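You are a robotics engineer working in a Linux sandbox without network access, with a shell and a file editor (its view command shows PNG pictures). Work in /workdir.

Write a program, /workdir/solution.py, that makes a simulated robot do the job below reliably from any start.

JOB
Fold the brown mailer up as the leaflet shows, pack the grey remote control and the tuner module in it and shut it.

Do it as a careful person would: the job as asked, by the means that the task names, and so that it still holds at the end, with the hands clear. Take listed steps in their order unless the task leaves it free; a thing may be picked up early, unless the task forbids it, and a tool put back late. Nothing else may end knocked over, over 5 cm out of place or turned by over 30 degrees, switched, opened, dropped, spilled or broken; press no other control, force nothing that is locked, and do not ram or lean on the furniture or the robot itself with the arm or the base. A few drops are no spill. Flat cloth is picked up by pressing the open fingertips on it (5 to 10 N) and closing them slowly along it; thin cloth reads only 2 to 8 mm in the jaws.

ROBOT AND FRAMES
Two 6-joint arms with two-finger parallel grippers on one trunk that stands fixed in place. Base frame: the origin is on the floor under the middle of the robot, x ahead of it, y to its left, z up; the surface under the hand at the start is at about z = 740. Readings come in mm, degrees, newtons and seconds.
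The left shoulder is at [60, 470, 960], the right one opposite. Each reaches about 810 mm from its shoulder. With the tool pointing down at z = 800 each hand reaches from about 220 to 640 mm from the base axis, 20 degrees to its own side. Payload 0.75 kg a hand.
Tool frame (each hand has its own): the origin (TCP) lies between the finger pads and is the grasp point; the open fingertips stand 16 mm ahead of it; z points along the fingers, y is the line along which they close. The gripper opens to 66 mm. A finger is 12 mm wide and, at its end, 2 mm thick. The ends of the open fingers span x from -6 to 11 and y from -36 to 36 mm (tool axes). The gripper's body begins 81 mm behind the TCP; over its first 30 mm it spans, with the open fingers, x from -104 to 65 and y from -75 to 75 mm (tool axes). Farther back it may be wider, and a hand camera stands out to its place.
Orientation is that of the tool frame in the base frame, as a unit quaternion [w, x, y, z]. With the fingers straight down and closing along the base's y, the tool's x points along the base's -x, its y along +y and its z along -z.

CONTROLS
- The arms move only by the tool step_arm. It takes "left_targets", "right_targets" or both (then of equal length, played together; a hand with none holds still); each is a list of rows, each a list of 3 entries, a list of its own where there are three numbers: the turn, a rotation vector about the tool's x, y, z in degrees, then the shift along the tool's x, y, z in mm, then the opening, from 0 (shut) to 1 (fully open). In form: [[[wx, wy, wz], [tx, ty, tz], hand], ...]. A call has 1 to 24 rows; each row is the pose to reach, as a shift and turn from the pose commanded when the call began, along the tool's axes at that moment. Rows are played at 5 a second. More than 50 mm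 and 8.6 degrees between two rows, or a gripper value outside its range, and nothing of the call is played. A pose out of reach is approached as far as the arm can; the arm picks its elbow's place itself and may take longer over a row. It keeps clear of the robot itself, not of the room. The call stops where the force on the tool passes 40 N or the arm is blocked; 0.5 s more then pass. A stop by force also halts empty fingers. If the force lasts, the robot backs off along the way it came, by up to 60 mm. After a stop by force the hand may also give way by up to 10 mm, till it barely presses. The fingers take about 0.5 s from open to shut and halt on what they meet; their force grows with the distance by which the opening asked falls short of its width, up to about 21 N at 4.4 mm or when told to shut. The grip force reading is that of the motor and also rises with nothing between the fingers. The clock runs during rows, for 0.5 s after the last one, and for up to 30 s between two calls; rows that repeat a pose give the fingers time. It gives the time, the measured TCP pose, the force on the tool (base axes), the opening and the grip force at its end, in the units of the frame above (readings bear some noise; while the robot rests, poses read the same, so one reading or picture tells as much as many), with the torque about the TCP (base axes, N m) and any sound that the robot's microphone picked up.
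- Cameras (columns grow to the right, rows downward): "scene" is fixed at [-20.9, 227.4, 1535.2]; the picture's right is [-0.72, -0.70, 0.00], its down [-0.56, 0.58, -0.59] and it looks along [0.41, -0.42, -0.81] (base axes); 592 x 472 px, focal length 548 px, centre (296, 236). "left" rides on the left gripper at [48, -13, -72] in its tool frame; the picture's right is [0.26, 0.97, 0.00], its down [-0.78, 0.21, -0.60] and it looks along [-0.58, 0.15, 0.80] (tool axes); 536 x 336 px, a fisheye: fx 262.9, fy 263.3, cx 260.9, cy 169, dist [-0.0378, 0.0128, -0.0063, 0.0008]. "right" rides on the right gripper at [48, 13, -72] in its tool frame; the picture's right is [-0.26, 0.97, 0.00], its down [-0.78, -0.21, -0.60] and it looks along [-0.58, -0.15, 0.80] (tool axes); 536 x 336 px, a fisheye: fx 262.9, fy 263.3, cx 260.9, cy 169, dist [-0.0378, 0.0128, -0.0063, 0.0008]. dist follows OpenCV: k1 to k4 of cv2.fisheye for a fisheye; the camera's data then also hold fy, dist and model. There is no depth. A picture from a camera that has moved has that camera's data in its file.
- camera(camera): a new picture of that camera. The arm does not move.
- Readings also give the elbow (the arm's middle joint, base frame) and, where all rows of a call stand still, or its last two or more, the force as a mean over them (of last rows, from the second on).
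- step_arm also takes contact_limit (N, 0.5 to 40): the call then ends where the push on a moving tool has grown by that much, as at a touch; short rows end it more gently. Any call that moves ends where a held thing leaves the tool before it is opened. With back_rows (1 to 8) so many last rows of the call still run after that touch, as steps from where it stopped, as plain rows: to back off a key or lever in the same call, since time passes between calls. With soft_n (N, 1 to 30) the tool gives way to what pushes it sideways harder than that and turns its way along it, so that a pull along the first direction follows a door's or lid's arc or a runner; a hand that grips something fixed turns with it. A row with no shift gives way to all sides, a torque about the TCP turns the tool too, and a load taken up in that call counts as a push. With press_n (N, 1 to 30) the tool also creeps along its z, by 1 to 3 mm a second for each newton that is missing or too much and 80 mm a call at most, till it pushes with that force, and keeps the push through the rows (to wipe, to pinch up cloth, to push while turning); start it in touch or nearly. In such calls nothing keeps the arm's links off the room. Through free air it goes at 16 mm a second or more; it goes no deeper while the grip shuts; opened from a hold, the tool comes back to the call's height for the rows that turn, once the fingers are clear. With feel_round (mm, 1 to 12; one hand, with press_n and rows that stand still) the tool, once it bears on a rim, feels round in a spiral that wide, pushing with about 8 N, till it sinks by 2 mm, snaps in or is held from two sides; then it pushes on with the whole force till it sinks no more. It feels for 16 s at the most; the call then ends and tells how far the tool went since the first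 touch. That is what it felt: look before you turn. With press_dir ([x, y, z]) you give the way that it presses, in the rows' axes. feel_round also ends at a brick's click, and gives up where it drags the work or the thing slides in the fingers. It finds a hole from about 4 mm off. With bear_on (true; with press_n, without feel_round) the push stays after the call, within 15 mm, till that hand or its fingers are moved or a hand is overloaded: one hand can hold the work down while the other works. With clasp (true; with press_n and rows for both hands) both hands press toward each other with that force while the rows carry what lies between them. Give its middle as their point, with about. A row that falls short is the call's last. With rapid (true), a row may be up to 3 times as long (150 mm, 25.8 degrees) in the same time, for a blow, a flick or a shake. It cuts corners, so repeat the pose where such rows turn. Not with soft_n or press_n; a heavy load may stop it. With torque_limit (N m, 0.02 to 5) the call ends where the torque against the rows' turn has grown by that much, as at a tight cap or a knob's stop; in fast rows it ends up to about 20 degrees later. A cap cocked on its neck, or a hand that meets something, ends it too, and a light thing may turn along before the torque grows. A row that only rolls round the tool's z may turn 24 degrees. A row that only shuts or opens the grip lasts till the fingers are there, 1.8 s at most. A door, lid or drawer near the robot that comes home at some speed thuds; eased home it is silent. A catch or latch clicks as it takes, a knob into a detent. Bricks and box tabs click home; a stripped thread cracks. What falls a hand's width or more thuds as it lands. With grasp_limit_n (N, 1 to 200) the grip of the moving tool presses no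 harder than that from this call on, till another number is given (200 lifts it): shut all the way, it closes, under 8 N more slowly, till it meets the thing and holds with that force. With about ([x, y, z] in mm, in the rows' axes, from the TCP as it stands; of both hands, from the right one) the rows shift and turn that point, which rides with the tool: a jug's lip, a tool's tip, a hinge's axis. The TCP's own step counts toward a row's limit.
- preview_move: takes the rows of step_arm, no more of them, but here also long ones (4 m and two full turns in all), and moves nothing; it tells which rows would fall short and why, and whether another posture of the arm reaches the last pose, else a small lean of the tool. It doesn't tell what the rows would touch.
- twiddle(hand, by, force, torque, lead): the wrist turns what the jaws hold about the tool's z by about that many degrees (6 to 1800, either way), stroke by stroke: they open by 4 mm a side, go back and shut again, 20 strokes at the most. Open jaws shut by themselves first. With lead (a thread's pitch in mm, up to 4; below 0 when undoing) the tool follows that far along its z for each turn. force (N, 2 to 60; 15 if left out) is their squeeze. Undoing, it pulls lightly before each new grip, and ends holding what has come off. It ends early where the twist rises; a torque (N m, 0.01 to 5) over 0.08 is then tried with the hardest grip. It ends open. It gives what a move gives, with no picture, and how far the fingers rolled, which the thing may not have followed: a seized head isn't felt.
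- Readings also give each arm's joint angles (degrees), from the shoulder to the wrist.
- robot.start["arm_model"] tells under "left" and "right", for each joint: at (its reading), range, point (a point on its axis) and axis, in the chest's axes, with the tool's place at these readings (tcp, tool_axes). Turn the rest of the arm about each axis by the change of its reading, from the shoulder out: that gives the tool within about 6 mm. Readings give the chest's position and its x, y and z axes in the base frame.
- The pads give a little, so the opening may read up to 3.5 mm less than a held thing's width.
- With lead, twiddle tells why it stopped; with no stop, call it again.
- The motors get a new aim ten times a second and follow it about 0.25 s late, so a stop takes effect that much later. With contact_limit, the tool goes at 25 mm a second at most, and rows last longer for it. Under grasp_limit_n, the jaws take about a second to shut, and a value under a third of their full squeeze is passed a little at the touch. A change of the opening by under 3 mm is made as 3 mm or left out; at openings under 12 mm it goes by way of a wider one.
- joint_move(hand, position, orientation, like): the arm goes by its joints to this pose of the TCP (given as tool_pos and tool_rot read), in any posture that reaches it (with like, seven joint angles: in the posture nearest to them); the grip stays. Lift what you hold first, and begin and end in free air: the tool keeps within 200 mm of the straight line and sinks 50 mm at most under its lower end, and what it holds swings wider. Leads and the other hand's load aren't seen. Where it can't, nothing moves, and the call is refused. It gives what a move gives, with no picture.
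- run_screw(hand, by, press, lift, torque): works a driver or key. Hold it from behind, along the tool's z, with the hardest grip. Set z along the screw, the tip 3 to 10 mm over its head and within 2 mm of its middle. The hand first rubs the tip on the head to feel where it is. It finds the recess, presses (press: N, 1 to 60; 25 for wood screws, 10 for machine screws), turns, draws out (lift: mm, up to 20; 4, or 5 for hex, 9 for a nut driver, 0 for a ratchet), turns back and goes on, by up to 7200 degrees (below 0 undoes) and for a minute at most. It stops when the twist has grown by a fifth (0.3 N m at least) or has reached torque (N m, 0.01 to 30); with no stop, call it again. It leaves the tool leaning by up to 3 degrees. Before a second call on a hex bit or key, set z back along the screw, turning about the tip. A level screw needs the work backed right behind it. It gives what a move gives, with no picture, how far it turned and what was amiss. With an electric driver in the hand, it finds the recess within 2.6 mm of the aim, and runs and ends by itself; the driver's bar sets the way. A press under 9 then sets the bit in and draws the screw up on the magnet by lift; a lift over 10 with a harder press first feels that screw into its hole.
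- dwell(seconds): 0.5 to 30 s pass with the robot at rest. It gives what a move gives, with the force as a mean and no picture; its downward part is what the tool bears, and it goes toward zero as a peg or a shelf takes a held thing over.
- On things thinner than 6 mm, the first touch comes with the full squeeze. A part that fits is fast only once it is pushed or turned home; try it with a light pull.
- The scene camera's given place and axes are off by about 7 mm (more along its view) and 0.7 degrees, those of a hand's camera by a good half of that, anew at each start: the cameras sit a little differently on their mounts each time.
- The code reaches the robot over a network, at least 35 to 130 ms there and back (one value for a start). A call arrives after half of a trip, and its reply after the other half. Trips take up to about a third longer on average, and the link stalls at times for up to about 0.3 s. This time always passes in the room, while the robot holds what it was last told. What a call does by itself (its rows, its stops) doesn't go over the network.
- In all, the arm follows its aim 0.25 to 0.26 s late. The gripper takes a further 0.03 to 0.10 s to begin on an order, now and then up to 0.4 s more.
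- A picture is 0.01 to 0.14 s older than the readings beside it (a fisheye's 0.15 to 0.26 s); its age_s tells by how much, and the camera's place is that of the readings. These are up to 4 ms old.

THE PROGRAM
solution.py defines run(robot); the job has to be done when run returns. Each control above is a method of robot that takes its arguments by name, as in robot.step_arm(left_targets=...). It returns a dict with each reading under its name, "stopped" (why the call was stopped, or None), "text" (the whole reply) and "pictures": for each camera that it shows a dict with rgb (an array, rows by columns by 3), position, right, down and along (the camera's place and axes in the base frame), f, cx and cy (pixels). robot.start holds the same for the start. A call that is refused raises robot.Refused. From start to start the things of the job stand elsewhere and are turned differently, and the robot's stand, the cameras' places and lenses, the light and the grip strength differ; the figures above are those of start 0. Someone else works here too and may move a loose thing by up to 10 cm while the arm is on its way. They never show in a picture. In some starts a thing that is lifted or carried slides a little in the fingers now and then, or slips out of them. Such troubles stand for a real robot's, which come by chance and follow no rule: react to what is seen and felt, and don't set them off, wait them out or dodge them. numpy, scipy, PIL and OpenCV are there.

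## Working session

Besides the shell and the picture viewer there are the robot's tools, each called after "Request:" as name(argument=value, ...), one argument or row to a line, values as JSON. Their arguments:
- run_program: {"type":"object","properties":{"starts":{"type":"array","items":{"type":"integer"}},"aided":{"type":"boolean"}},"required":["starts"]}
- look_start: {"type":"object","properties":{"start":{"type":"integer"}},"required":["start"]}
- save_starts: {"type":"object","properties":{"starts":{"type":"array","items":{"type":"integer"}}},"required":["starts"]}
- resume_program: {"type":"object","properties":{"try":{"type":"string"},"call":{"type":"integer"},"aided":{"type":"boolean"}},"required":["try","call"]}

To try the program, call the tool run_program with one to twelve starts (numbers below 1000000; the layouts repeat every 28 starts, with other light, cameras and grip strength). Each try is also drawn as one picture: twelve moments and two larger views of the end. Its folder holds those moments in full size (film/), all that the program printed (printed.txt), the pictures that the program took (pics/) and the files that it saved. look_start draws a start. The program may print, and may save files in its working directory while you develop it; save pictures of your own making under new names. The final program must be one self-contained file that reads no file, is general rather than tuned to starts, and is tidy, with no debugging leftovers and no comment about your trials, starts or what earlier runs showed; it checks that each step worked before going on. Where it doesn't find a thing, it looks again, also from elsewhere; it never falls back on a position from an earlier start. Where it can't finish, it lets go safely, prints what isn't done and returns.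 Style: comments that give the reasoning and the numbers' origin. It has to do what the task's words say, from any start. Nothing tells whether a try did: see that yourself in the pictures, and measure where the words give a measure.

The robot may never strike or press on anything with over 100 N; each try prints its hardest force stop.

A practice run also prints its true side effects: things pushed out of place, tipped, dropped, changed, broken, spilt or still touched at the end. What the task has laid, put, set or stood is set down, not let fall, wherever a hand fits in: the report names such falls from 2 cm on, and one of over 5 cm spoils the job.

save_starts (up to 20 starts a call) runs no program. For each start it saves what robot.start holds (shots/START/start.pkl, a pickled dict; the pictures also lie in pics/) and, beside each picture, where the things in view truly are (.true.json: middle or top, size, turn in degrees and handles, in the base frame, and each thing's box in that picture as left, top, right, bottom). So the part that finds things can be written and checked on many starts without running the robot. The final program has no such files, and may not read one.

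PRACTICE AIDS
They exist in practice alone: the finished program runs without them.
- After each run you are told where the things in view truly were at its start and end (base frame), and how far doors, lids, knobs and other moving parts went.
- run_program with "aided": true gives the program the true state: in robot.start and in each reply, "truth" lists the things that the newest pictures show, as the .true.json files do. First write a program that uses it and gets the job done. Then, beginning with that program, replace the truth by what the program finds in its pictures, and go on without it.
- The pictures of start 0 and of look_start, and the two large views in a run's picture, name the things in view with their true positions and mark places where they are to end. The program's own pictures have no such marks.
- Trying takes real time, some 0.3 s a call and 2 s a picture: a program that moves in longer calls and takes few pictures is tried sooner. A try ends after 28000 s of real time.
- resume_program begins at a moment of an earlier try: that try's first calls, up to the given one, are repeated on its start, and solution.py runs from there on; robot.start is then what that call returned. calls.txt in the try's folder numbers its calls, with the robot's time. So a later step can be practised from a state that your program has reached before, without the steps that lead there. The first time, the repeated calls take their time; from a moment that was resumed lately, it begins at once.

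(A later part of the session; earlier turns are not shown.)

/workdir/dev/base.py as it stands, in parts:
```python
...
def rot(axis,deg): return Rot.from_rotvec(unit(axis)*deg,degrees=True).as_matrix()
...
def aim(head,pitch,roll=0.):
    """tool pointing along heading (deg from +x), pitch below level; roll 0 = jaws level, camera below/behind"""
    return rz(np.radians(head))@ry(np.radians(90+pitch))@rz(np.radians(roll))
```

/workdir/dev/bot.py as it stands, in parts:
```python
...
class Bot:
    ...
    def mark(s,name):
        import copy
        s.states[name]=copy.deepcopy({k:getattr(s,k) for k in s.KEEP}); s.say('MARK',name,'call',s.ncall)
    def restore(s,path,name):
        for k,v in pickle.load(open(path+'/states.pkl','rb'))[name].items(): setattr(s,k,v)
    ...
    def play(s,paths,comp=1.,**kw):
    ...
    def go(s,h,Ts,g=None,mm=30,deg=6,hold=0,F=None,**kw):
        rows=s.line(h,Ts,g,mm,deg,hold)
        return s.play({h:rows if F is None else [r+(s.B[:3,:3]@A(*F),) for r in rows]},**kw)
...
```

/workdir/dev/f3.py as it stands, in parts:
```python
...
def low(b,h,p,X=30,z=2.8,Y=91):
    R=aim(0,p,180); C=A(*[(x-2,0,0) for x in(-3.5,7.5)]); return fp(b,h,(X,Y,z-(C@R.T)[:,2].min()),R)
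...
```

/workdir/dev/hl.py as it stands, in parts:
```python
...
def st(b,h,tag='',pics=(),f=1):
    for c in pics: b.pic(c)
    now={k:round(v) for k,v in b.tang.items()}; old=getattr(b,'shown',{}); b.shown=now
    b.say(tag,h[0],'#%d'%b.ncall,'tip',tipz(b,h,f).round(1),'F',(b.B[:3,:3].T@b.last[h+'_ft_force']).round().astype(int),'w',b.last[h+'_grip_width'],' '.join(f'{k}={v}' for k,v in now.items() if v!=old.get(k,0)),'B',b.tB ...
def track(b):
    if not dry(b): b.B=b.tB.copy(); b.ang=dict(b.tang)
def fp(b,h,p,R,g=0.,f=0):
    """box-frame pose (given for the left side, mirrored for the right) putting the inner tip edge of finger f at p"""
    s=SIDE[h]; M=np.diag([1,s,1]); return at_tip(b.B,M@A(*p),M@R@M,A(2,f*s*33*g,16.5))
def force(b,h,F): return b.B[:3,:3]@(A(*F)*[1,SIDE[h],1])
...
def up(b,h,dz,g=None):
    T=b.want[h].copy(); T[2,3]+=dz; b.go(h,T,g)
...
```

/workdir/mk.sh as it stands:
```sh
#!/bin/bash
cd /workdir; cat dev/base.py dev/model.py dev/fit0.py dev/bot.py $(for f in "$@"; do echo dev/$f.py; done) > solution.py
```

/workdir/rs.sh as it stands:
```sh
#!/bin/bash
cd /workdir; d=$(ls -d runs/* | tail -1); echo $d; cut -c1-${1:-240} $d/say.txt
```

Request:
resume_program(
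  try="053_start10",
  call=192,
  aided=true,
)

```text
start 10: the program ran to its end; ended at 399 s after 19 calls; force stops 0; side effects: mailer left back ear is still touched; mailer left front ear is still touched; picture: runs/054_start10/film.png
truly, at the start (base frame, mm): brown mailer middle [372.0, -4.0, 741.0], turned -90.0 degrees; grey remote control middle [371.0, -353.0, 749.0], turned 87.0 degrees; brown mailer inside top [376.0, -3.0, 743.0], turned -90.0 degrees; tuner module middle [395.0, 300.0, 748.0], turned 51.0 degrees; brown mailer right front ear middle [287.0, -119.0, 741.0], turned to -0.0 degrees (shut 90.0, open 0.0); brown mailer right outer wall middle [372.0, -128.0, 741.0], turned to -0.0 degrees (shut 90.0, open 0.0); brown mailer right wall top middle [373.0, -161.0, 741.0], turned to 0.0 degrees (shut 90.0, open 0.0); brown mailer right inner wall middle [373.0, -195.0, 741.0], turned to 0.0 degrees (shut 90.0, open 0.0); brown mailer left front ear middle [285.0, 111.0, 741.0], turned to -0.0 degrees (shut 90.0, open 0.0); brown mailer front wall middle [285.0, -4.0, 741.0], turned to 0.0 degrees (shut 90.0, open 0.0); brown mailer left outer wall middle [371.0, 120.0, 741.0], turned to -0.0 degrees (shut 90.0, open 0.0); brown mailer right back ear middle [458.0, -118.0, 741.0], turned to 0.0 degrees (shut 90.0, open 0.0); brown mailer left wall top middle [370.0, 154.0, 741.0], turned to 0.0 degrees (shut 90.0, open 0.0); brown mailer left inner wall middle [370.0, 188.0, 741.0], turned to 0.0 degrees (shut 90.0, open 0.0); brown mailer back wall middle [459.0, -3.0, 741.0], turned to -0.0 degrees (shut 90.0, open 0.0); brown mailer left back ear middle [456.0, 112.0, 741.0], turned to 0.0 degrees (shut 90.0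, open 0.0)
truly, at the end (base frame, mm): brown mailer middle [383.0, -12.0, 742.0], turned -91.0 degrees; grey remote control middle [371.0, -353.0, 749.0], turned 87.0 degrees; brown mailer inside top [387.0, -12.0, 744.0], turned -91.0 degrees; tuner module middle [395.0, 300.0, 748.0], turned 51.0 degrees; brown mailer left back ear middle [421.0, 77.0, 773.0], turned to 90.9 degrees (shut 90.0, open 0.0); brown mailer right wall top middle [381.0, -101.0, 805.0], turned to 73.4 degrees (shut 90.0, open 0.0); brown mailer left outer wall middle [386.0, 112.0, 742.0], turned to 0.8 degrees (shut 90.0, open 0.0); brown mailer left front ear middle [350.0, 80.0, 773.0], turned to 88.8 degrees (shut 90.0, open 0.0); brown mailer right front ear middle [346.0, -101.0, 775.0], turned to 89.5 degrees (shut 90.0, open 0.0); brown mailer right inner wall middle [381.0, -98.0, 776.0], turned to 105.7 degrees (shut 90.0, open 0.0); brown mailer right outer wall middle [381.0, -105.0, 774.0], turned to 89.7 degrees (shut 90.0, open 0.0); brown mailer left wall top middle [387.0, 146.0, 742.0], turned to 0.1 degrees (shut 90.0, open 0.0); brown mailer right back ear middle [416.0, -102.0, 775.0], turned to 89.5 degrees (shut 90.0, open 0.0); brown mailer right lid wing middle [450.0, -117.0, 859.0], turned to 0.0 degrees (shut 90.0, open 0.0); brown mailer left inner wall middle [388.0, 178.0, 752.0], turned to 18.9 degrees (shut 90.0, open 0.0); brown mailer back wall middle [444.0, -13.0, 773.0], turned to 83.2 degrees (shut 90.0, open 0.0)
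truly, parts that move: brown mailer right front ear turns from 90 (shut) to 0 (open) degrees: -0 at the start, -0 to 97.3 on the way, 89.5 at the end; brown mailer right outer wall turns from 90 (shut) to 0 (open) degrees: -0 at the start, -0 to 90.7 on the way, 89.7 at the end; brown mailer right wall top turns from 90 (shut) to 0 (open) degrees: 0 at the start, 0 to 89.1 on the way, 73.4 at the end; brown mailer right inner wall turns from 90 (shut) to 0 (open) degrees: 0 at the start, 0 to 108.7 on the way, 105.7 at the end; brown mailer left front ear turns from 90 (shut) to 0 (open) degrees: -0 at the start, -0 to 90.2 on the way, 88.8 at the end; brown mailer front wall turns from 90 (shut) to 0 (open) degrees: 0 at the start, 0 to 87.8 on the way, 83.1 at the end; brown mailer left outer wall turns from 90 (shut) to 0 (open) degrees: -0 at the start, -0 to 2.4 on the way, 0.8 at the end; brown mailer right back ear turns from 90 (shut) to 0 (open) degrees: 0 at the start, 0 to 94 on the way, 89.5 at the end
```

```bash
cd /workdir; ./rs.sh 200
```

```text
runs/054_start10
 open r #193 tip [-24.6  76.7  77.7] F [4 4 0] w 20.4 fearL=90 outerL=1 innerL=19 fearR=93 outerR=90 topR=22 innerR=43 front=87 back=84 lid=1 bearL=93 bearR=92 tuck=1 B [384. -10.] -1
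 z69 r #195 tip [-26.   76.2  67.4] F [-1 -4  7] w 24.4 fearR=89 outerR=87 topR=48 innerR=54 bearL=92 bearR=89 B [383. -10.] -1
 z64 r #197 tip [-26.2  75.6  62.7] F [-2 -4  9] w 21.0 outerR=88 topR=63 innerR=55 B [383. -10.] -1
STOP stopped in row 5 (right hand): the held thing left the tool; the commanded pose is now the measured one
 z59 r #199 tip [-28.   76.4  54.8] F [1 0 2] w 17.4 fearR=90 outerR=90 topR=86 innerR=56 bearR=90 B [383. -10.] -2
 z54 r #201 tip [-28.4  75.2  49.4] F [-4 -6  6] w 18.2 outerR=89 topR=89 innerR=62 B [383. -10.] -2
 z50 r #203 tip [-28.6  74.7  45.4] F [-4 -8  5] w 18.2 outerR=90 innerR=66 B [383. -10.] -2
MARK topped call 203
low r #204 tip [-22.7  95.6  28.8] F [-3 -3  4] w 34.2 fearR=89 outerR=88 topR=87 innerR=61 bearR=89 B [384. -10.] -2
Y 78 5.9 r #205 tip [-22.4  95.4  28.3] F [ 3  7 -1] w 18.8 fearL=89 outerR=89 topR=86 innerR=79 front=85 bearL=91 B [384. -10.] -2
STOP stopped in row 6 (right hand): the held thing left the tool; the commanded pose is now the measured one
Y 86 2.9 r #206 tip [-20.9  96.   30. ] F [2 3 1] w 9.2 fearR=90 outerR=90 topR=71 innerR=109 front=84 back=83 bearR=90 B [384. -11.] -1
shut r #208 tip [-22.3  96.6  29.9] F [-2 -1  0] w 9.2 topR=72 B [383. -12.] -1
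MARK pinched call 208
open r #210 tip [-22.5 108.6  29.9] F [ 1  3 -1] w 33.3 topR=73 innerR=106 front=83 B [383. -12.] -1
up r #211 tip [-23.2 110.3  76.5] F [ 0  0 -4] w 33.3  B [383. -12.] -1
MARK clicked call 211
```

```bash
cd /workdir; cat > dev/m.py <<'E'
def main(b):
    b.restore('/workdir/runs/054_start10','clicked'); b.ang.update(b.tang); h='right'; track(b)
    def put(P,p,o,F=(0,0),f=1): return fp(b,h,(-22,*P),aim(-90,p,-90)@rot((0,1,0),-12),o/66,f),o/66,force(b,h,(0,*F))
    b.go(h,put((89,80),90,0)[0],0.,hold=3); b.go(h,put((89,69),90,0)[0],0.,mm=4,hold=1); st(b,h,'over')
    for F in (3,6,10,15,20):
        b.play({h:[put((89,65),90,0,(0,-F))]*2}); st(b,h,f'F {F}')
    up(b,h,30); st(b,h,'up',[h]); b.mark('seated')
    o='left'; b.go(o,b.want[o],.4,hold=2); b.go(o,[low(b,o,48,10,35),low(b,o,52,-14,100)],mm=12); st(b,o,'free',[o,'scene']); b.mark('free')
E
./mk.sh hl f1 f2 f3 m; python3 dry.py 10 54 clicked 2>&1 | grep -e l/r -e ok -e Err -e push_lid
```

```text
dry ok 10 calls
```

Request:
resume_program(
  try="054_start10",
  call=211,
  aided=true,
)

```text
start 10: the program ran to its end; ended at 413 s after 13 calls; force stops 0; side effects: none; picture: runs/055_start10/film.png
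truly, at the start (base frame, mm): brown mailer middle [372.0, -4.0, 741.0], turned -90.0 degrees; grey remote control middle [371.0, -353.0, 749.0], turned 87.0 degrees; brown mailer inside top [376.0, -3.0, 743.0], turned -90.0 degrees; tuner module middle [395.0, 300.0, 748.0], turned 51.0 degrees; brown mailer right front ear middle [287.0, -119.0, 741.0], turned to -0.0 degrees (shut 90.0, open 0.0); brown mailer right outer wall middle [372.0, -128.0, 741.0], turned to -0.0 degrees (shut 90.0, open 0.0); brown mailer right wall top middle [373.0, -161.0, 741.0], turned to 0.0 degrees (shut 90.0, open 0.0); brown mailer right inner wall middle [373.0, -195.0, 741.0], turned to 0.0 degrees (shut 90.0, open 0.0); brown mailer left front ear middle [285.0, 111.0, 741.0], turned to -0.0 degrees (shut 90.0, open 0.0); brown mailer front wall middle [285.0, -4.0, 741.0], turned to 0.0 degrees (shut 90.0, open 0.0); brown mailer left outer wall middle [371.0, 120.0, 741.0], turned to -0.0 degrees (shut 90.0, open 0.0); brown mailer right back ear middle [458.0, -118.0, 741.0], turned to 0.0 degrees (shut 90.0, open 0.0); brown mailer left wall top middle [370.0, 154.0, 741.0], turned to 0.0 degrees (shut 90.0, open 0.0); brown mailer left inner wall middle [370.0, 188.0, 741.0], turned to 0.0 degrees (shut 90.0, open 0.0); brown mailer back wall middle [459.0, -3.0, 741.0], turned to -0.0 degrees (shut 90.0, open 0.0); brown mailer left back ear middle [456.0, 112.0, 741.0], turned to 0.0 degrees (shut 90.0, open 0.0)
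truly, at the end (base frame, mm): brown mailer middle [383.0, -12.0, 741.0], turned -91.0 degrees; grey remote control middle [371.0, -353.0, 749.0], turned 87.0 degrees; brown mailer inside top [387.0, -12.0, 743.0], turned -91.0 degrees; tuner module middle [395.0, 300.0, 748.0], turned 51.0 degrees; brown mailer right wall top middle [382.0, -103.0, 803.0], turned to 83.3 degrees (shut 90.0, open 0.0); brown mailer right front ear middle [348.0, -102.0, 772.0], turned to 89.5 degrees (shut 90.0, open 0.0); brown mailer right inner wall middle [382.0, -99.0, 773.0], turned to 96.0 degrees (shut 90.0, open 0.0); brown mailer left front ear middle [352.0, 81.0, 772.0], turned to 84.5 degrees (shut 90.0, open 0.0); brown mailer right outer wall middle [382.0, -106.0, 772.0], turned to 89.5 degrees (shut 90.0, open 0.0); brown mailer left lid wing middle [449.0, 91.0, 858.0], turned to 0.0 degrees (shut 90.0, open 0.0); brown mailer right lid wing middle [445.0, -118.0, 858.0], turned to 0.0 degrees (shut 90.0, open 0.0); brown mailer right back ear middle [415.0, -103.0, 772.0], turned to 89.5 degrees (shut 90.0, open 0.0); brown mailer left back ear middle [419.0, 78.0, 772.0], turned to 87.4 degrees (shut 90.0, open 0.0); brown mailer left outer wall middle [386.0, 112.0, 742.0], turned to 0.6 degrees (shut 90.0, open 0.0); brown mailer front wall middle [325.0, -11.0, 772.0], turned to 86.4 degrees (shut 90.0, open 0.0); brown mailer lid middle [447.0, -14.0, 857.0], turned to 1.0 degrees (shut 90.0, open 0.0)
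truly, parts that move: brown mailer right front ear turns from 90 (shut) to 0 (open) degrees: -0 at the start, -0 to 97.3 on the way, 89.5 at the end; brown mailer right outer wall turns from 90 (shut) to 0 (open) degrees: -0 at the start, -0 to 90.7 on the way, 89.5 at the end; brown mailer right wall top turns from 90 (shut) to 0 (open) degrees: 0 at the start, 0 to 89.1 on the way, 83.3 at the end; brown mailer right inner wall turns from 90 (shut) to 0 (open) degrees: 0 at the start, 0 to 108.7 on the way, 96 at the end; brown mailer left front ear turns from 90 (shut) to 0 (open) degrees: -0 at the start, -0 to 90.2 on the way, 84.5 at the end; brown mailer front wall turns from 90 (shut) to 0 (open) degrees: 0 at the start, 0 to 87.2 on the way, 86.4 at the end; brown mailer left outer wall turns from 90 (shut) to 0 (open) degrees: -0 at the start, -0 to 1.2 on the way, 0.6 at the end; brown mailer right back ear turns from 90 (shut) to 0 (open) degrees: 0 at the start, 0 to 94 on the way, 89.5 at the end
```

```bash
cd /workdir; ./rs.sh 250
```

```text
runs/055_start10
over r #213 tip [-21.7  90.5  68.6] F [1 1 2] w 0.0 fearL=89 outerL=1 innerL=19 fearR=90 outerR=90 topR=74 innerR=105 front=83 back=83 lid=1 bearL=91 bearR=90 tuck=1 B [384. -12.] -1
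F 3 r #214 tip [-21.9  90.1  66.4] F [-1 -3 12] w 0.0 topR=77 innerR=102 B [383. -12.] -1
F 6 r #215 tip [-22.   90.4  66.3] F [ 0 -3 13] w 0.0 topR=79 innerR=101 B [383. -12.] -1
SOUND heard click, click
TEXT ['heard: click, click']
F 10 r #216 tip [-22.   90.6  66.1] F [ 1 -4 18] w 0.0 topR=80 innerR=99 B [383. -12.] -1
F 15 r #217 tip [-22.1  90.8  66. ] F [ 2 -2 22] w 0.0 topR=81 B [383. -12.] -1
F 20 r #218 tip [-22.1  90.8  65.8] F [ 2 -4 26] w 0.0 topR=83 innerR=96 B [383. -12.] -1
up r #220 tip [-23.9  91.2  90.6] F [ 1  0 -5] w 0.0 back=84 bearR=89 B [383. -12.] -1
MARK seated call 220
free l #224 tip [-13.8  79.   98.7] F [ 1 -1 -6] w 26.0 fearL=84 front=86 back=86 bearL=87 bearR=90 B [383. -12.] -1
MARK free call 224
```

```bash
cd /workdir; ls; cat mk.sh rs.sh; wc -l dev/*.py; cat dev/base.py
```

```text
an1.py
an2.py
an3.py
cam0.py
clear.py
dev
dq.py
dry.py
dv.py
mk.sh
pics
rs.sh
runs
shots
side.py
solution.py
srch.py
start0
tools.py
tr.py
v
#!/bin/bash
cd /workdir; cat dev/base.py dev/model.py dev/fit0.py dev/bot.py $(for f in "$@"; do echo dev/$f.py; done) > solution.py
#!/bin/bash
cd /workdir; d=$(ls -d runs/* | tail -1); echo $d; cut -c1-${1:-240} $d/say.txt
   54 dev/base.py
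  172 dev/bot.py
   17 dev/e1.py
   21 dev/e2.py
    8 dev/e3.py
    6 dev/e4.py
   13 dev/e5.py
   33 dev/e6.py
   15 dev/e7.py
   43 dev/e8.py
   40 dev/e8b.py
   11 dev/e9.py
   62 dev/f1.py
   25 dev/f2.py
   50 dev/f3.py
   45 dev/fit0.py
   47 dev/hl.py
    8 dev/m.py
   67 dev/model.py
  737 total
import numpy as np, cv2, pickle, time
from scipy.spatial.transform import Rotation as Rot
from scipy.optimize import least_squares
A=lambda *a: np.array(a,float)
def unit(v):
    v=np.asarray(v,float); return v/np.linalg.norm(v)
def rot(axis,deg): return Rot.from_rotvec(unit(axis)*deg,degrees=True).as_matrix()
def rotvec(R): return Rot.from_matrix(R).as_rotvec(degrees=True)
def fromvec(w): return Rot.from_rotvec(w,degrees=True).as_matrix()
def pose(p=(0,0,0),R=None):
    T=np.eye(4); T[:3,3]=p
    if R is not None: T[:3,:3]=R
    return T
inv=np.linalg.inv
def xf(T,P): return np.asarray(P,float)@T[:3,:3].T+T[:3,3]
def turn_about(p,axis,deg):
    R=rot(axis,deg); return pose(np.asarray(p,float)-R@np.asarray(p,float),R)
def frame(z,y):
    z=unit(z); y=np.asarray(y,float); y=unit(y-z*(y@z)); return np.c_[np.cross(y,z),y,z]
def q2R(q): return Rot.from_quat([q[1],q[2],q[3],q[0]]).as_matrix()
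def blend(T0,T1,s):
    return pose(T0[:3,3]+s*(T1[:3,3]-T0[:3,3]),T0[:3,:3]@fromvec(s*rotvec(T0[:3,:3].T@T1[:3,:3])))
SIDE={'left':1,'right':-1}
def rx(a): c,s=np.cos(a),np.sin(a); return np.array([[1,0,0],[0,c,-s],[0,s,c]])
def ry(a): c,s=np.cos(a),np.sin(a); return np.array([[c,0,s],[0,1,0],[-s,0,c]])
def rz(a): c,s=np.cos(a),np.sin(a); return np.array([[c,-s,0],[s,c,0],[0,0,1]])
UP,UPF,FORE,HAND=299.9,59.4,300.0,199.8
def fk(h,q,full=False):
    """q: six joint angles in degrees"""
    s=SIDE[h]; a=np.radians(q); p0=A(60,470*s,960)
    R1=rz(-s*a[0]); R2=R1@ry(a[1]); p1=p0+R2@A(UPF,0,UP); R3=R2@ry(a[2]); p2=p1+R3@A(0,0,FORE)
    R4=R3@rz(-s*a[3]); R5=R4@ry(a[4]); R6=R5@rz(-s*a[5]); p3=p2+R6@A(0,0,HAND)
    T=pose(p3,R6)
    if full: return T,[p0,p0,p1,p2,p2,p2],[-s*R1[:,2],R2[:,1],R3[:,1],-s*R4[:,2],R5[:,1],-s*R6[:,2]],[R1,R2,R3,R4,R5,R6]
    return T
def joints(r,h): return np.array(r[h+'_joint angles'])[[0,1,3,4,5,6]]
def read_pose(r,h): return pose(r[h+'_tool_pos'],q2R(r[h+'_tool_rot']))
QLO=A(-175,-104,2,-175,6,-175); QHI=A(175,70,178,175,126,175)
def ik(h,T,near=None):
    s=SIDE[h]; w=T[:3,3]-HAND*T[:3,2]-A(60,470*s,960)
    a0=-s*np.arctan2(w[1],w[0]); r=np.hypot(w[0],w[1]); d=np.linalg.norm(w); L=np.hypot(UP,UPF); o=np.arctan2(UPF,UP)
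    c=(d*d-L*L-FORE*FORE)/(2*L*FORE)
    if abs(c)>1: return None
    e=np.arccos(c); a1=np.arctan2(r,w[2])-np.arctan2(FORE*np.sin(e),L+FORE*c)-o; a2=e+o
    M=(rz(-s*a0)@ry(a1+a2)).T@T[:3,:3]
    b=np.arccos(np.clip(M[2,2],-1,1)); f=np.arctan2(M[1,2],M[0,2]); g=np.arctan2(M[2,1],-M[2,0])
    out=[]
    for ff,bb,gg in((f,b,g),(f+np.pi,-b,g+np.pi)):
        q=np.degrees([a0,a1,a2,-s*ff,bb,-s*gg]); q=(q+180)%360-180; out.append(q)
    return out[0]
def margin(q): return -99 if q is None else float(min((q-QLO).min(),(QHI-q).min()))
def aim(head,pitch,roll=0.):
    """tool pointing along heading (deg from +x), pitch below level; roll 0 = jaws level, camera below/behind"""
    return rz(np.radians(head))@ry(np.radians(90+pitch))@rz(np.radians(roll))
```

```bash
cd /workdir; cat dev/model.py dev/bot.py
```

```text
TABLE=740.; CARD=2.8
def _mirror(P): return [(x,-y) for x,y in P]
def _back(P): return [(-x,y) for x,y in P]
def _sym(P): return P+_mirror(P)[::-1]
_EAR=[(60.5,90),(60.5,140),(63,143),(99.5,143),(113.3,118.5),(115.3,90)]
PANELS={'floor':(None,None,None,_sym([(-56.4,93.3),(56.4,93.3)])),
 'front':('floor',(-56.4,0),(0,1),_sym([(-107.5,0.1),(-108.8,5),(-112.5,8.7),(-117.5,10),(-117.5,90),(-56.4,90)])),
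 'back':('floor',(56.4,0),(0,-1),_sym([(56.4,90),(117.6,90)])),
 'lid':('back',(117.6,0),(0,-1),_sym([(117.6,82.4),(227.2,82.4)])),
 'tuck':('lid',(227.2,0),(0,-1),_sym([(227.2,78.5),(260,78.5),(268.4,76.8),(275.6,72),(280.3,65),(282,56.5)]))}
for _n,_s in(('L',1),('R',-1)):
    _m=(lambda P:P) if _s>0 else _mirror
    PANELS['fear'+_n]=('front',(0,90*_s),(_s,0),_m(_back(_EAR)))
    PANELS['bear'+_n]=('back',(0,90*_s),(_s,0),_m(_EAR))
    PANELS['outer'+_n]=('floor',(0,93.3*_s),(_s,0),_m([(-58,93.3),(-58,154.4),(58,154.4),(58,93.3)]))
    PANELS['top'+_n]=('outer'+_n,(0,154.4*_s),(_s,0),_m([(-54,154.4),(-54,161.2),(54,161.2),(54,154.4)]))
    PANELS['inner'+_n]=('top'+_n,(0,161.2*_s),(_s,0),_m([(-54,161.2),(-51,221),(-40,221),(-38,224),(-21,224),(-19,221),(19,221),(21,224),(38,224),(40,221),(51,221),(54,161.2)]))
    PANELS['wing'+_n]=('lid',(0,82.4*_s),(_s,0),_m([(120.7,82.4),(122.3,92),(127.5,103.5),(136.5,114),(149.5,125),(166,135),(202.5,135),(220.5,82.4)]))
HINGES=[n for n in PANELS if n!='floor']
def panel_poses(B,ang):
    """B: pose of the box frame (origin on the table under the floor's middle)"""
    T={'floor':B@pose((0,0,CARD/2))}
    for n in HINGES:
        par,p,a,_=PANELS[n]; T[n]=T[par]@turn_about((*p,0),(*a,0),ang.get(n,0.))
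    return T
def box_pose(x,y,yaw): return pose((x,y,TABLE),rz(np.radians(yaw)))
def cam_pose(pic):
    U,_,V=np.linalg.svd(np.c_[pic['right'],pic['down'],pic['along']]); return pose(pic['position'],U@V)
def lens(pic,q):
    if 'dist' in pic:
        r=np.hypot(q[...,0],q[...,1])+1e-9; th=np.arctan2(r,q[...,2]); k=pic['dist']; t2=th*th
        td=th*(1+t2*(k[0]+t2*(k[1]+t2*(k[2]+t2*k[3]))))
        return np.stack([pic['f']*td*q[...,0]/r+pic['cx'],pic['fy']*td*q[...,1]/r+pic['cy']],-1)
    z=np.maximum(q[...,2],1.)
    return np.stack([pic['f']*q[...,0]/z+pic['cx'],pic['f']*q[...,1]/z+pic['cy']],-1)
def project(pic,C,P): return lens(pic,(np.asarray(P,float)-C[:3,3])@C[:3,:3])
def rays(pic,uv):
    uv=np.asarray(uv,float); x=(uv[...,0]-pic['cx'])/pic['f']; y=(uv[...,1]-pic['cy'])/pic.get('fy',pic['f'])
    if 'dist' not in pic:
        d=np.stack([x,y,np.ones_like(x)],-1); return d/np.linalg.norm(d,axis=-1,keepdims=True)
    td=np.hypot(x,y)+1e-9; th=td.copy(); k=pic['dist']
    for _ in range(6): t2=th*th; th=td/(1+t2*(k[0]+t2*(k[1]+t2*(k[2]+t2*k[3]))))
    return np.stack([np.sin(th)*x/td,np.sin(th)*y/td,np.cos(th)],-1)
def dense(P,step=3.):
    P=np.array(P,float); out=[]
    for a,b in zip(P,np.roll(P,-1,0)):
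        n=int(np.linalg.norm(b-a)/step)+1; out+=[a+(b-a)*k/n for k in range(n)]
    return np.array(out)
def overlay(pic,C,B,ang,scale=1,col=(0,255,255),im=None):
    if im is None: im=cv2.resize(pic['rgb'][...,::-1],None,fx=scale,fy=scale,interpolation=cv2.INTER_CUBIC)
    T=panel_poses(B,ang)
    for n in PANELS:
        P=dense(PANELS[n][3]); P=xf(T[n],np.c_[P,np.full(len(P),CARD/2)]); q=(P-C[:3,3])@C[:3,:3]
        uv=(lens(pic,q)+.5)*scale-.5; ok=q[:,2]>5
        for i in range(len(P)):
            if ok[i] and ok[i-1] and abs(uv[i]).max()<5000: cv2.line(im,tuple((uv[i-1]*16).astype(int)),tuple((uv[i]*16).astype(int)),col,1,cv2.LINE_AA,4)
    return im
TNAME={'front':'front wall','back':'back wall','lid':'lid','tuck':'tuck flap'}
for _n,_w in(('L','left'),('R','right')):
    for _k,_v in dict(fear='front ear',bear='back ear',outer='outer wall',top='wall top',inner='inner wall',wing='lid wing').items(): TNAME[_k+_n]=_w+' '+_v
def true_box(truth,ang=None):
    T={t['name']:t for t in (truth['things'] if isinstance(truth,dict) else truth)}; ang=dict(ang or {})
    for n in HINGES:
        t=T.get('brown mailer '+TNAME[n])
        if t: ang[n]=t['now']
    m=T.get('brown mailer')
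    return (box_pose(m['centre'][0],m['centre'][1],m['yaw']+90) if m else None),ang
MOUNT={h:pose((48,-12.8*s,-71.7),Rot.from_matrix(A([.256*s,-.775,-.577],[.967,.206*s,.153*s],[0,-.597,.802])).as_matrix()) for h,s in SIDE.items()}
FRICTION=A(.22,.6,.35,.15,.25,.15)
STIFF=A(.75,4.7,4.,.19,.7,.19)
def give(h,q,F):
    T,P,Ax,_=fk(h,q,True); tip=xf(T,(0,0,16))
    return np.array([np.cross(a,tip-p)@F/1000 for a,p in zip(Ax,P)])/STIFF
def grav(h,q):
    T,P,Ax,R=fk(h,q,True); pts=[((P[1]+P[2])/2,.8,1),(P[2]+(P[3]-P[2])*.45,.75,2),(P[3]+T[:3,2]*90,.9,4)]
    return np.array([0]+[sum(m*((c[0]-P[j][0])*Ax[j][1]-(c[1]-P[j][1])*Ax[j][0]) for c,m,k in pts if k>=j)*9.81e-3 for j in range(1,5)]+[0])
PRIOR=A(.7,.7,.7,3,3,3, 8,8,8,.6,.6,.6, 3,3,6,.4,.4,.4, .01,.1,.15,.6,.4,.01)
def true_tool(h,x,q,T,g=None):
    g=grav(h,q) if g is None else g
    S=A(60,470*SIDE[h],960); R=fromvec(x[9:12])
    return pose(S-R@S+x[6:9],R)@fk(h,q+x[:6]+g*x[18:24])@inv(fk(h,q))@T
def mount(h,x): return MOUNT[h]@pose(x[12:15],fromvec(x[15:18]))
def err6(E): return np.r_[E[:3,3],rotvec(E[:3,:3])]
class Bot:
    def __init__(s,robot):
        s.r=robot; s.last=robot.start; s.log=[]; s.ncall=0
        s.cmd={h:read_pose(s.last,h) for h in SIDE}
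        s.grip={h:1.0 for h in SIDE}; s.x={h:np.zeros(24) for h in SIDE}
        s.want={h:s.cmd[h] for h in SIDE}; s.qw={h:s.q(h) for h in SIDE}; s.lead={h:np.zeros(6) for h in SIDE}
        s.F={}; s.views=[]; s.B=None; s.ang={}; s.tang={}; s.tB=None; s.lines=[]; s.states={}
    KEEP=('F','cmd','grip','x','want','qw','lead','views','B','ang','tang','tB','ncall','last')
    def mark(s,name):
        import copy
        s.states[name]=copy.deepcopy({k:getattr(s,k) for k in s.KEEP}); s.say('MARK',name,'call',s.ncall)
    def restore(s,path,name):
        for k,v in pickle.load(open(path+'/states.pkl','rb'))[name].items(): setattr(s,k,v)
    def say(s,*a): s.lines.append(' '.join(str(np.round(x,1)) if isinstance(x,(np.ndarray,float)) else str(x) for x in a))
    def save(s):
        pickle.dump(s.log,open('log.pkl','wb')); pickle.dump(s.states,open('states.pkl','wb')); open('say.txt','w').write('\n'.join(s.lines)+'\n')
    def q(s,h): return joints(s.last,h)
    def tool(s,h): return true_tool(h,s.x[h],s.q(h),read_pose(s.last,h))
    def to_read(s,h,T,near):
        R=T
        for _ in range(4):
            q=ik(h,R,near)
            if q is None: return None
            R=R@inv(true_tool(h,s.x[h],q,R))@T
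        return ik(h,R,near)
    def note(s,kind,r,**k):
        s.ncall+=1
        if r.get('truth'):
            B,s.tang=true_box(r['truth'],s.tang); s.tB=s.tB if B is None else B
        s.log.append(dict(kind=kind,r={a:b for a,b in r.items() if a!='text'},want=dict(s.want),tool={h:s.tool(h) for h in SIDE},grip=dict(s.grip),x=dict(s.x),B=s.B,tB=s.tB,tang=dict(s.tang),ncall=s.ncall,**k))
    def play(s,paths,comp=1.,**kw):
        n=max(len(p) for p in paths.values()); plan={h:[] for h in paths}; paths={h:p+[p[-1]]*(n-len(p)) for h,p in paths.items()}
        now={h:(s.cmd[h],s.grip[h],s.want[h],s.qw[h],s.lead[h]) for h in paths}; F0={h:s.F.get(h,np.zeros(3)) for h in paths}
        def step(h,prev,T,g,F):
            q=s.to_read(h,T,prev[3])
            if margin(q)<1: raise RuntimeError(f'{h} cannot reach {T[:3,3].round()} {q} from {prev[3]}')
            lead=np.clip(prev[4]+4*(q-prev[3]),-FRICTION,FRICTION)
            return fk(h,q+comp*lead+give(h,q,F)),g,T,q,lead
        for i in range(n):
            goal={h:(p[i][0],p[i][1],p[i][2] if len(p[i])>2 else np.zeros(3)) for h,p in paths.items()}; m=1
            for h in paths:
                e=step(h,now[h],*goal[h]); d=err6(inv(now[h][0])@e[0])
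                if abs(e[3]-now[h][3]).max()>100: raise RuntimeError(f'{h} wrist flip {e[3]} {now[h][3]}')
                m=max(m,int(max(np.linalg.norm(d[:3])/42,np.linalg.norm(d[3:])/8,abs(e[3]-now[h][3]).max()/14))+1)
            for h,(T,g,F) in goal.items():
                T0=now[h][2]
                for k in range(1,m+1): now[h]=step(h,now[h],blend(T0,T,k/m),g,F0[h]+(F-F0[h])*k/m); plan[h].append(now[h])
                F0[h]=F
        n=len(plan[h]); s.F.update(F0)
        if type(s.r).__name__=='Fake': s.r.check(s,plan)
        i=0
        while i<n:
            args={}
            for h,p in plan.items():
                I=inv(s.cmd[h]); args[h+'_targets']=[[rotvec((I@e[0])[:3,:3]).tolist(),(I@e[0])[:3,3].tolist(),float(e[1])] for e in p[i:i+24]]
            r=s.r.step_arm(**args,**kw); s.last=r; i+=24
            for h,p in plan.items():
                s.cmd[h],s.grip[h],s.want[h],s.qw[h],s.lead[h]=p[min(i-1,n-1)]
                if 'press_n' in kw: s.sync(h)
            if r['stopped']:
                for h in SIDE: s.sync(h)
            s.note('move',r)
            if r['stopped']: s.say('STOP',r['stopped']); break
            for k in r:
                if 'out of reach' in k: raise RuntimeError(k[:5]+r[k])
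                if 'sound' in k or 'heard' in k: s.say('SOUND',k,r[k])
            extra=[l for l in r['text'].split('\n') if not l.startswith(('t:','left','right','chest','truth','stops so far'))]
            if extra: s.say('TEXT',extra)
        return r
    def load(s,h):
        q=s.q(h); T,P,Ax,_=fk(h,q,True); qc=ik(h,s.cmd[h]); tq=(qc-q-s.lead[h])*STIFF; d=xf(T,TIP)-P[0]
        return -SIDE[h]*tq[0]/np.hypot(*d[:2])*1000,tq
    def sync(s,h): s.cmd[h]=read_pose(s.last,h); s.want[h]=s.tool(h); s.qw[h]=ik(h,s.cmd[h],s.q(h)); s.lead[h]=np.zeros(6); s.F[h]=np.zeros(3)
    def line(s,h,Ts,g=None,mm=30,deg=6,hold=0):
        rows=[];T0=s.want[h];g=s.grip[h] if g is None else g
        for T in (Ts if isinstance(Ts,list) else [Ts]):
            n=int(max(np.linalg.norm(T[:3,3]-T0[:3,3])/mm,np.linalg.norm(rotvec(T0[:3,:3].T@T[:3,:3]))/deg))+1
            rows+=[(blend(T0,T,k/n),g) for k in range(1,n+1)]; T0=T
        return rows+[rows[-1]]*hold
    def jline(s,h,T,g=None,mm=30,deg=6,hold=0):
        """straight in joint space"""
        g=s.grip[h] if g is None else g; q0=s.qw[h]; q1=s.to_read(h,T,q0)
        if margin(q1)<1: raise RuntimeError(f'{h} cannot reach {T[:3,3].round()} {q1}')
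        Ts=[true_tool(h,s.x[h],q,fk(h,q)) for q in np.linspace(q0,q1,max(2,int(abs(q1-q0).max()/2)+2))]
        cost=np.cumsum([0]+[max(np.linalg.norm(b[:3,3]-a[:3,3])/mm,np.linalg.norm(rotvec(a[:3,:3].T@b[:3,:3]))/deg,1e-6) for a,b in zip(Ts,Ts[1:])])
        n=int(cost[-1])+1; u=np.interp(np.arange(1,n+1)/n*cost[-1],cost,np.linspace(0,1,len(Ts)))
        rows=[(true_tool(h,s.x[h],q,fk(h,q)),g) for q in q0+(q1-q0)*u[:,None]]
        return rows+[rows[-1]]*hold
    def go(s,h,Ts,g=None,mm=30,deg=6,hold=0,F=None,**kw):
        rows=s.line(h,Ts,g,mm,deg,hold)
        return s.play({h:rows if F is None else [r+(s.B[:3,:3]@A(*F),) for r in rows]},**kw)
    def jgo(s,h,T,g=None,mm=30,deg=6,hold=0,**kw): return s.play({h:s.jline(h,T,g,mm,deg,hold)},**kw)
    def pic(s,c):
        r=s.r.camera(camera=c); s.note('pic',r,cam=c,read=dict(s.last,pictures=None,text=None)); return r['pictures'][c]
    def cam(s,h,pic):
        T=cam_pose(pic)@inv(MOUNT[h]); return true_tool(h,s.x[h],s.q(h),T)@mount(h,s.x[h])
    def show(s,h,tag=''):
        d=s.tool(h); c=s.want[h]; R=s.B[:3,:3].T
        s.say(tag,h[0],'#',s.ncall,'tip',xf(inv(s.B)@d,(2,0,16)),'err',R@(d[:3,3]-c[:3,3]),'F',R@s.last[h+'_ft_force'],'w',s.last[h+'_grip_width'],s.last[h+'_grasp_force'])
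    def angles(s,tag=''):
        s.say(tag,'#',s.ncall,{k:round(v) for k,v in s.tang.items() if abs(v)>.5},None if s.tB is None else np.r_[s.tB[:2,3],np.degrees(np.arctan2(s.tB[1,0],s.tB[0,0]))])
    def add_view(s,h,pic):
        C,n,m,info=fit_view(pic,s.B,s.cam(h,pic),sum(v[0]==h for v in s.views)<3)
        s.say('view',h,n,m,err6(inv(s.cam(h,pic))@C))
        s.rms=0
        if n>60 and m<.35:
            cov=inv(info)+np.diag(A(.4,.4,.4,.12,.12,.12)**2); q=s.q(h)
            s.views.append((h,q,cam_pose(pic)@inv(MOUNT[h]),inv(s.B)@C,np.linalg.cholesky(inv(cov)).T,grav(h,q)))
            s.solve()
    def solve(s):
        B0=s.B
        def unpack(z): return B0@pose((z[0],z[1],0),rz(np.radians(z[2]))),{'left':z[3:27],'right':z[27:]}
        def res(z):
            B,x=unpack(z)
            return np.concatenate([W@err6(inv(B@C)@true_tool(h,x[h],q,T,g)@mount(h,x[h])) for h,q,T,C,W,g in s.views]+[x['left']/PRIOR,x['right']/PRIOR,z[:3]/A(30,30,5)])
        r=least_squares(res,np.r_[0,0,0,s.x['left'],s.x['right']],loss='soft_l1',f_scale=2,x_scale=np.r_[5,5,1,PRIOR,PRIOR],max_nfev=8)
        s.B,s.x=unpack(r.x); s.rms=np.sqrt(np.mean(r.fun[:-51]**2))
        for h in SIDE: s.want[h]=true_tool(h,s.x[h],s.qw[h],fk(h,s.qw[h]))
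def fit_view(pic,B,C0,coarse):
    mask=finger_mask(pic['rgb'])
    if coarse:
        f=cv2.GaussianBlur(pic['rgb'].astype(np.float32),(0,0),1); R=f[...,0]
        card=((R-f[...,1]>.06*R)&(f[...,1]-f[...,2]>.08*R)&(R>70)).astype(np.float32); M=cv2.GaussianBlur(np.where(mask,0,2*card-1).astype(np.float32),(0,0),3)
        Pi=xf(B,np.c_[OUT-8*OUTN,np.full(len(OUT),CARD)])[::3]; Po=xf(B,np.c_[OUT+8*OUTN,np.full(len(OUT),CARD)])[::3]; P=np.r_[Pi,Po]; sg=np.r_[np.ones(len(Pi)),-np.ones(len(Po))]
        best=[]
        for a in np.arange(-10,10.1,1.5):
          for b in np.arange(-10,10.1,1.5):
            for c in np.arange(-6,6.1,3):
                C=C0@pose(R=fromvec((a,b,c))); uv=project(pic,C,P); best.append((map_coordinates(M,uv.T[::-1],order=1)@sg,a,b,c))
        C0=C0@pose(R=fromvec(max(best)[1:]))
    x=np.zeros(6); mk=lambda x:C0@pose(x[:3],fromvec(x[3:]))
    for rad in (16,12,8,5,3,3):
        P,uv,n=flat_matches(pic,mk(x),B,rad,mask)
        if len(P)<20: return C0,0,9,None
        f=lambda x:np.r_[((project(pic,mk(x),P)-uv)*n).sum(1),x[:3]/20*rad/3,x[3:]/6*rad/3]
        r=least_squares(f,x,loss='cauchy',f_scale=rad/5); x=r.x
    e=r.fun[:-6]
    return mk(x),len(e),float(np.median(abs(e))),r.jac.T@r.jac/1.0**2
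TIP=A(2,0,16)
def at_tip(B,p,R,tip=TIP): return B@pose(np.asarray(p,float)-R@tip,R)
PARK={h:pose((330,330*SIDE[h],1000),aim(-20*SIDE[h],90)) for h in SIDE}
def calibrate(b):
    b.play({h:b.jline(h,PARK[h],1.) for h in SIDE})
    for h,s in SIDE.items():
        for x,y,z,hd,pt,rl in [(0,90,200,-20,90,0),(20,60,130,-40,75,70),(0,150,100,-90,55,0),(60,120,100,-110,60,-70),(60,80,110,-70,85,-80),(-60,100,100,-20,60,30),(0,20,100,-60,60,-90),(0,20,100,-60,60,90),(0,100,160,-60,80,0)]:
            T=pose(b.B[:3,3]+A(x,y*s,z),aim(hd*s,pt,rl*s))
            if margin(b.to_read(h,T,b.qw[h]))<3: b.say('skip',x,y,z); continue
            b.jgo(h,T,hold=2); b.add_view(h,b.pic(h))
        b.jgo(h,PARK[h])
        b.say(h,b.x[h],'rms',b.rms)
    b.say('B',b.B[:3,3],np.degrees(np.arctan2(b.B[1,0],b.B[0,0])))
def run(robot):
    b=Bot(robot)
    np.set_printoptions(suppress=True,linewidth=250)
    try: main(b)
    finally: b.save()
```

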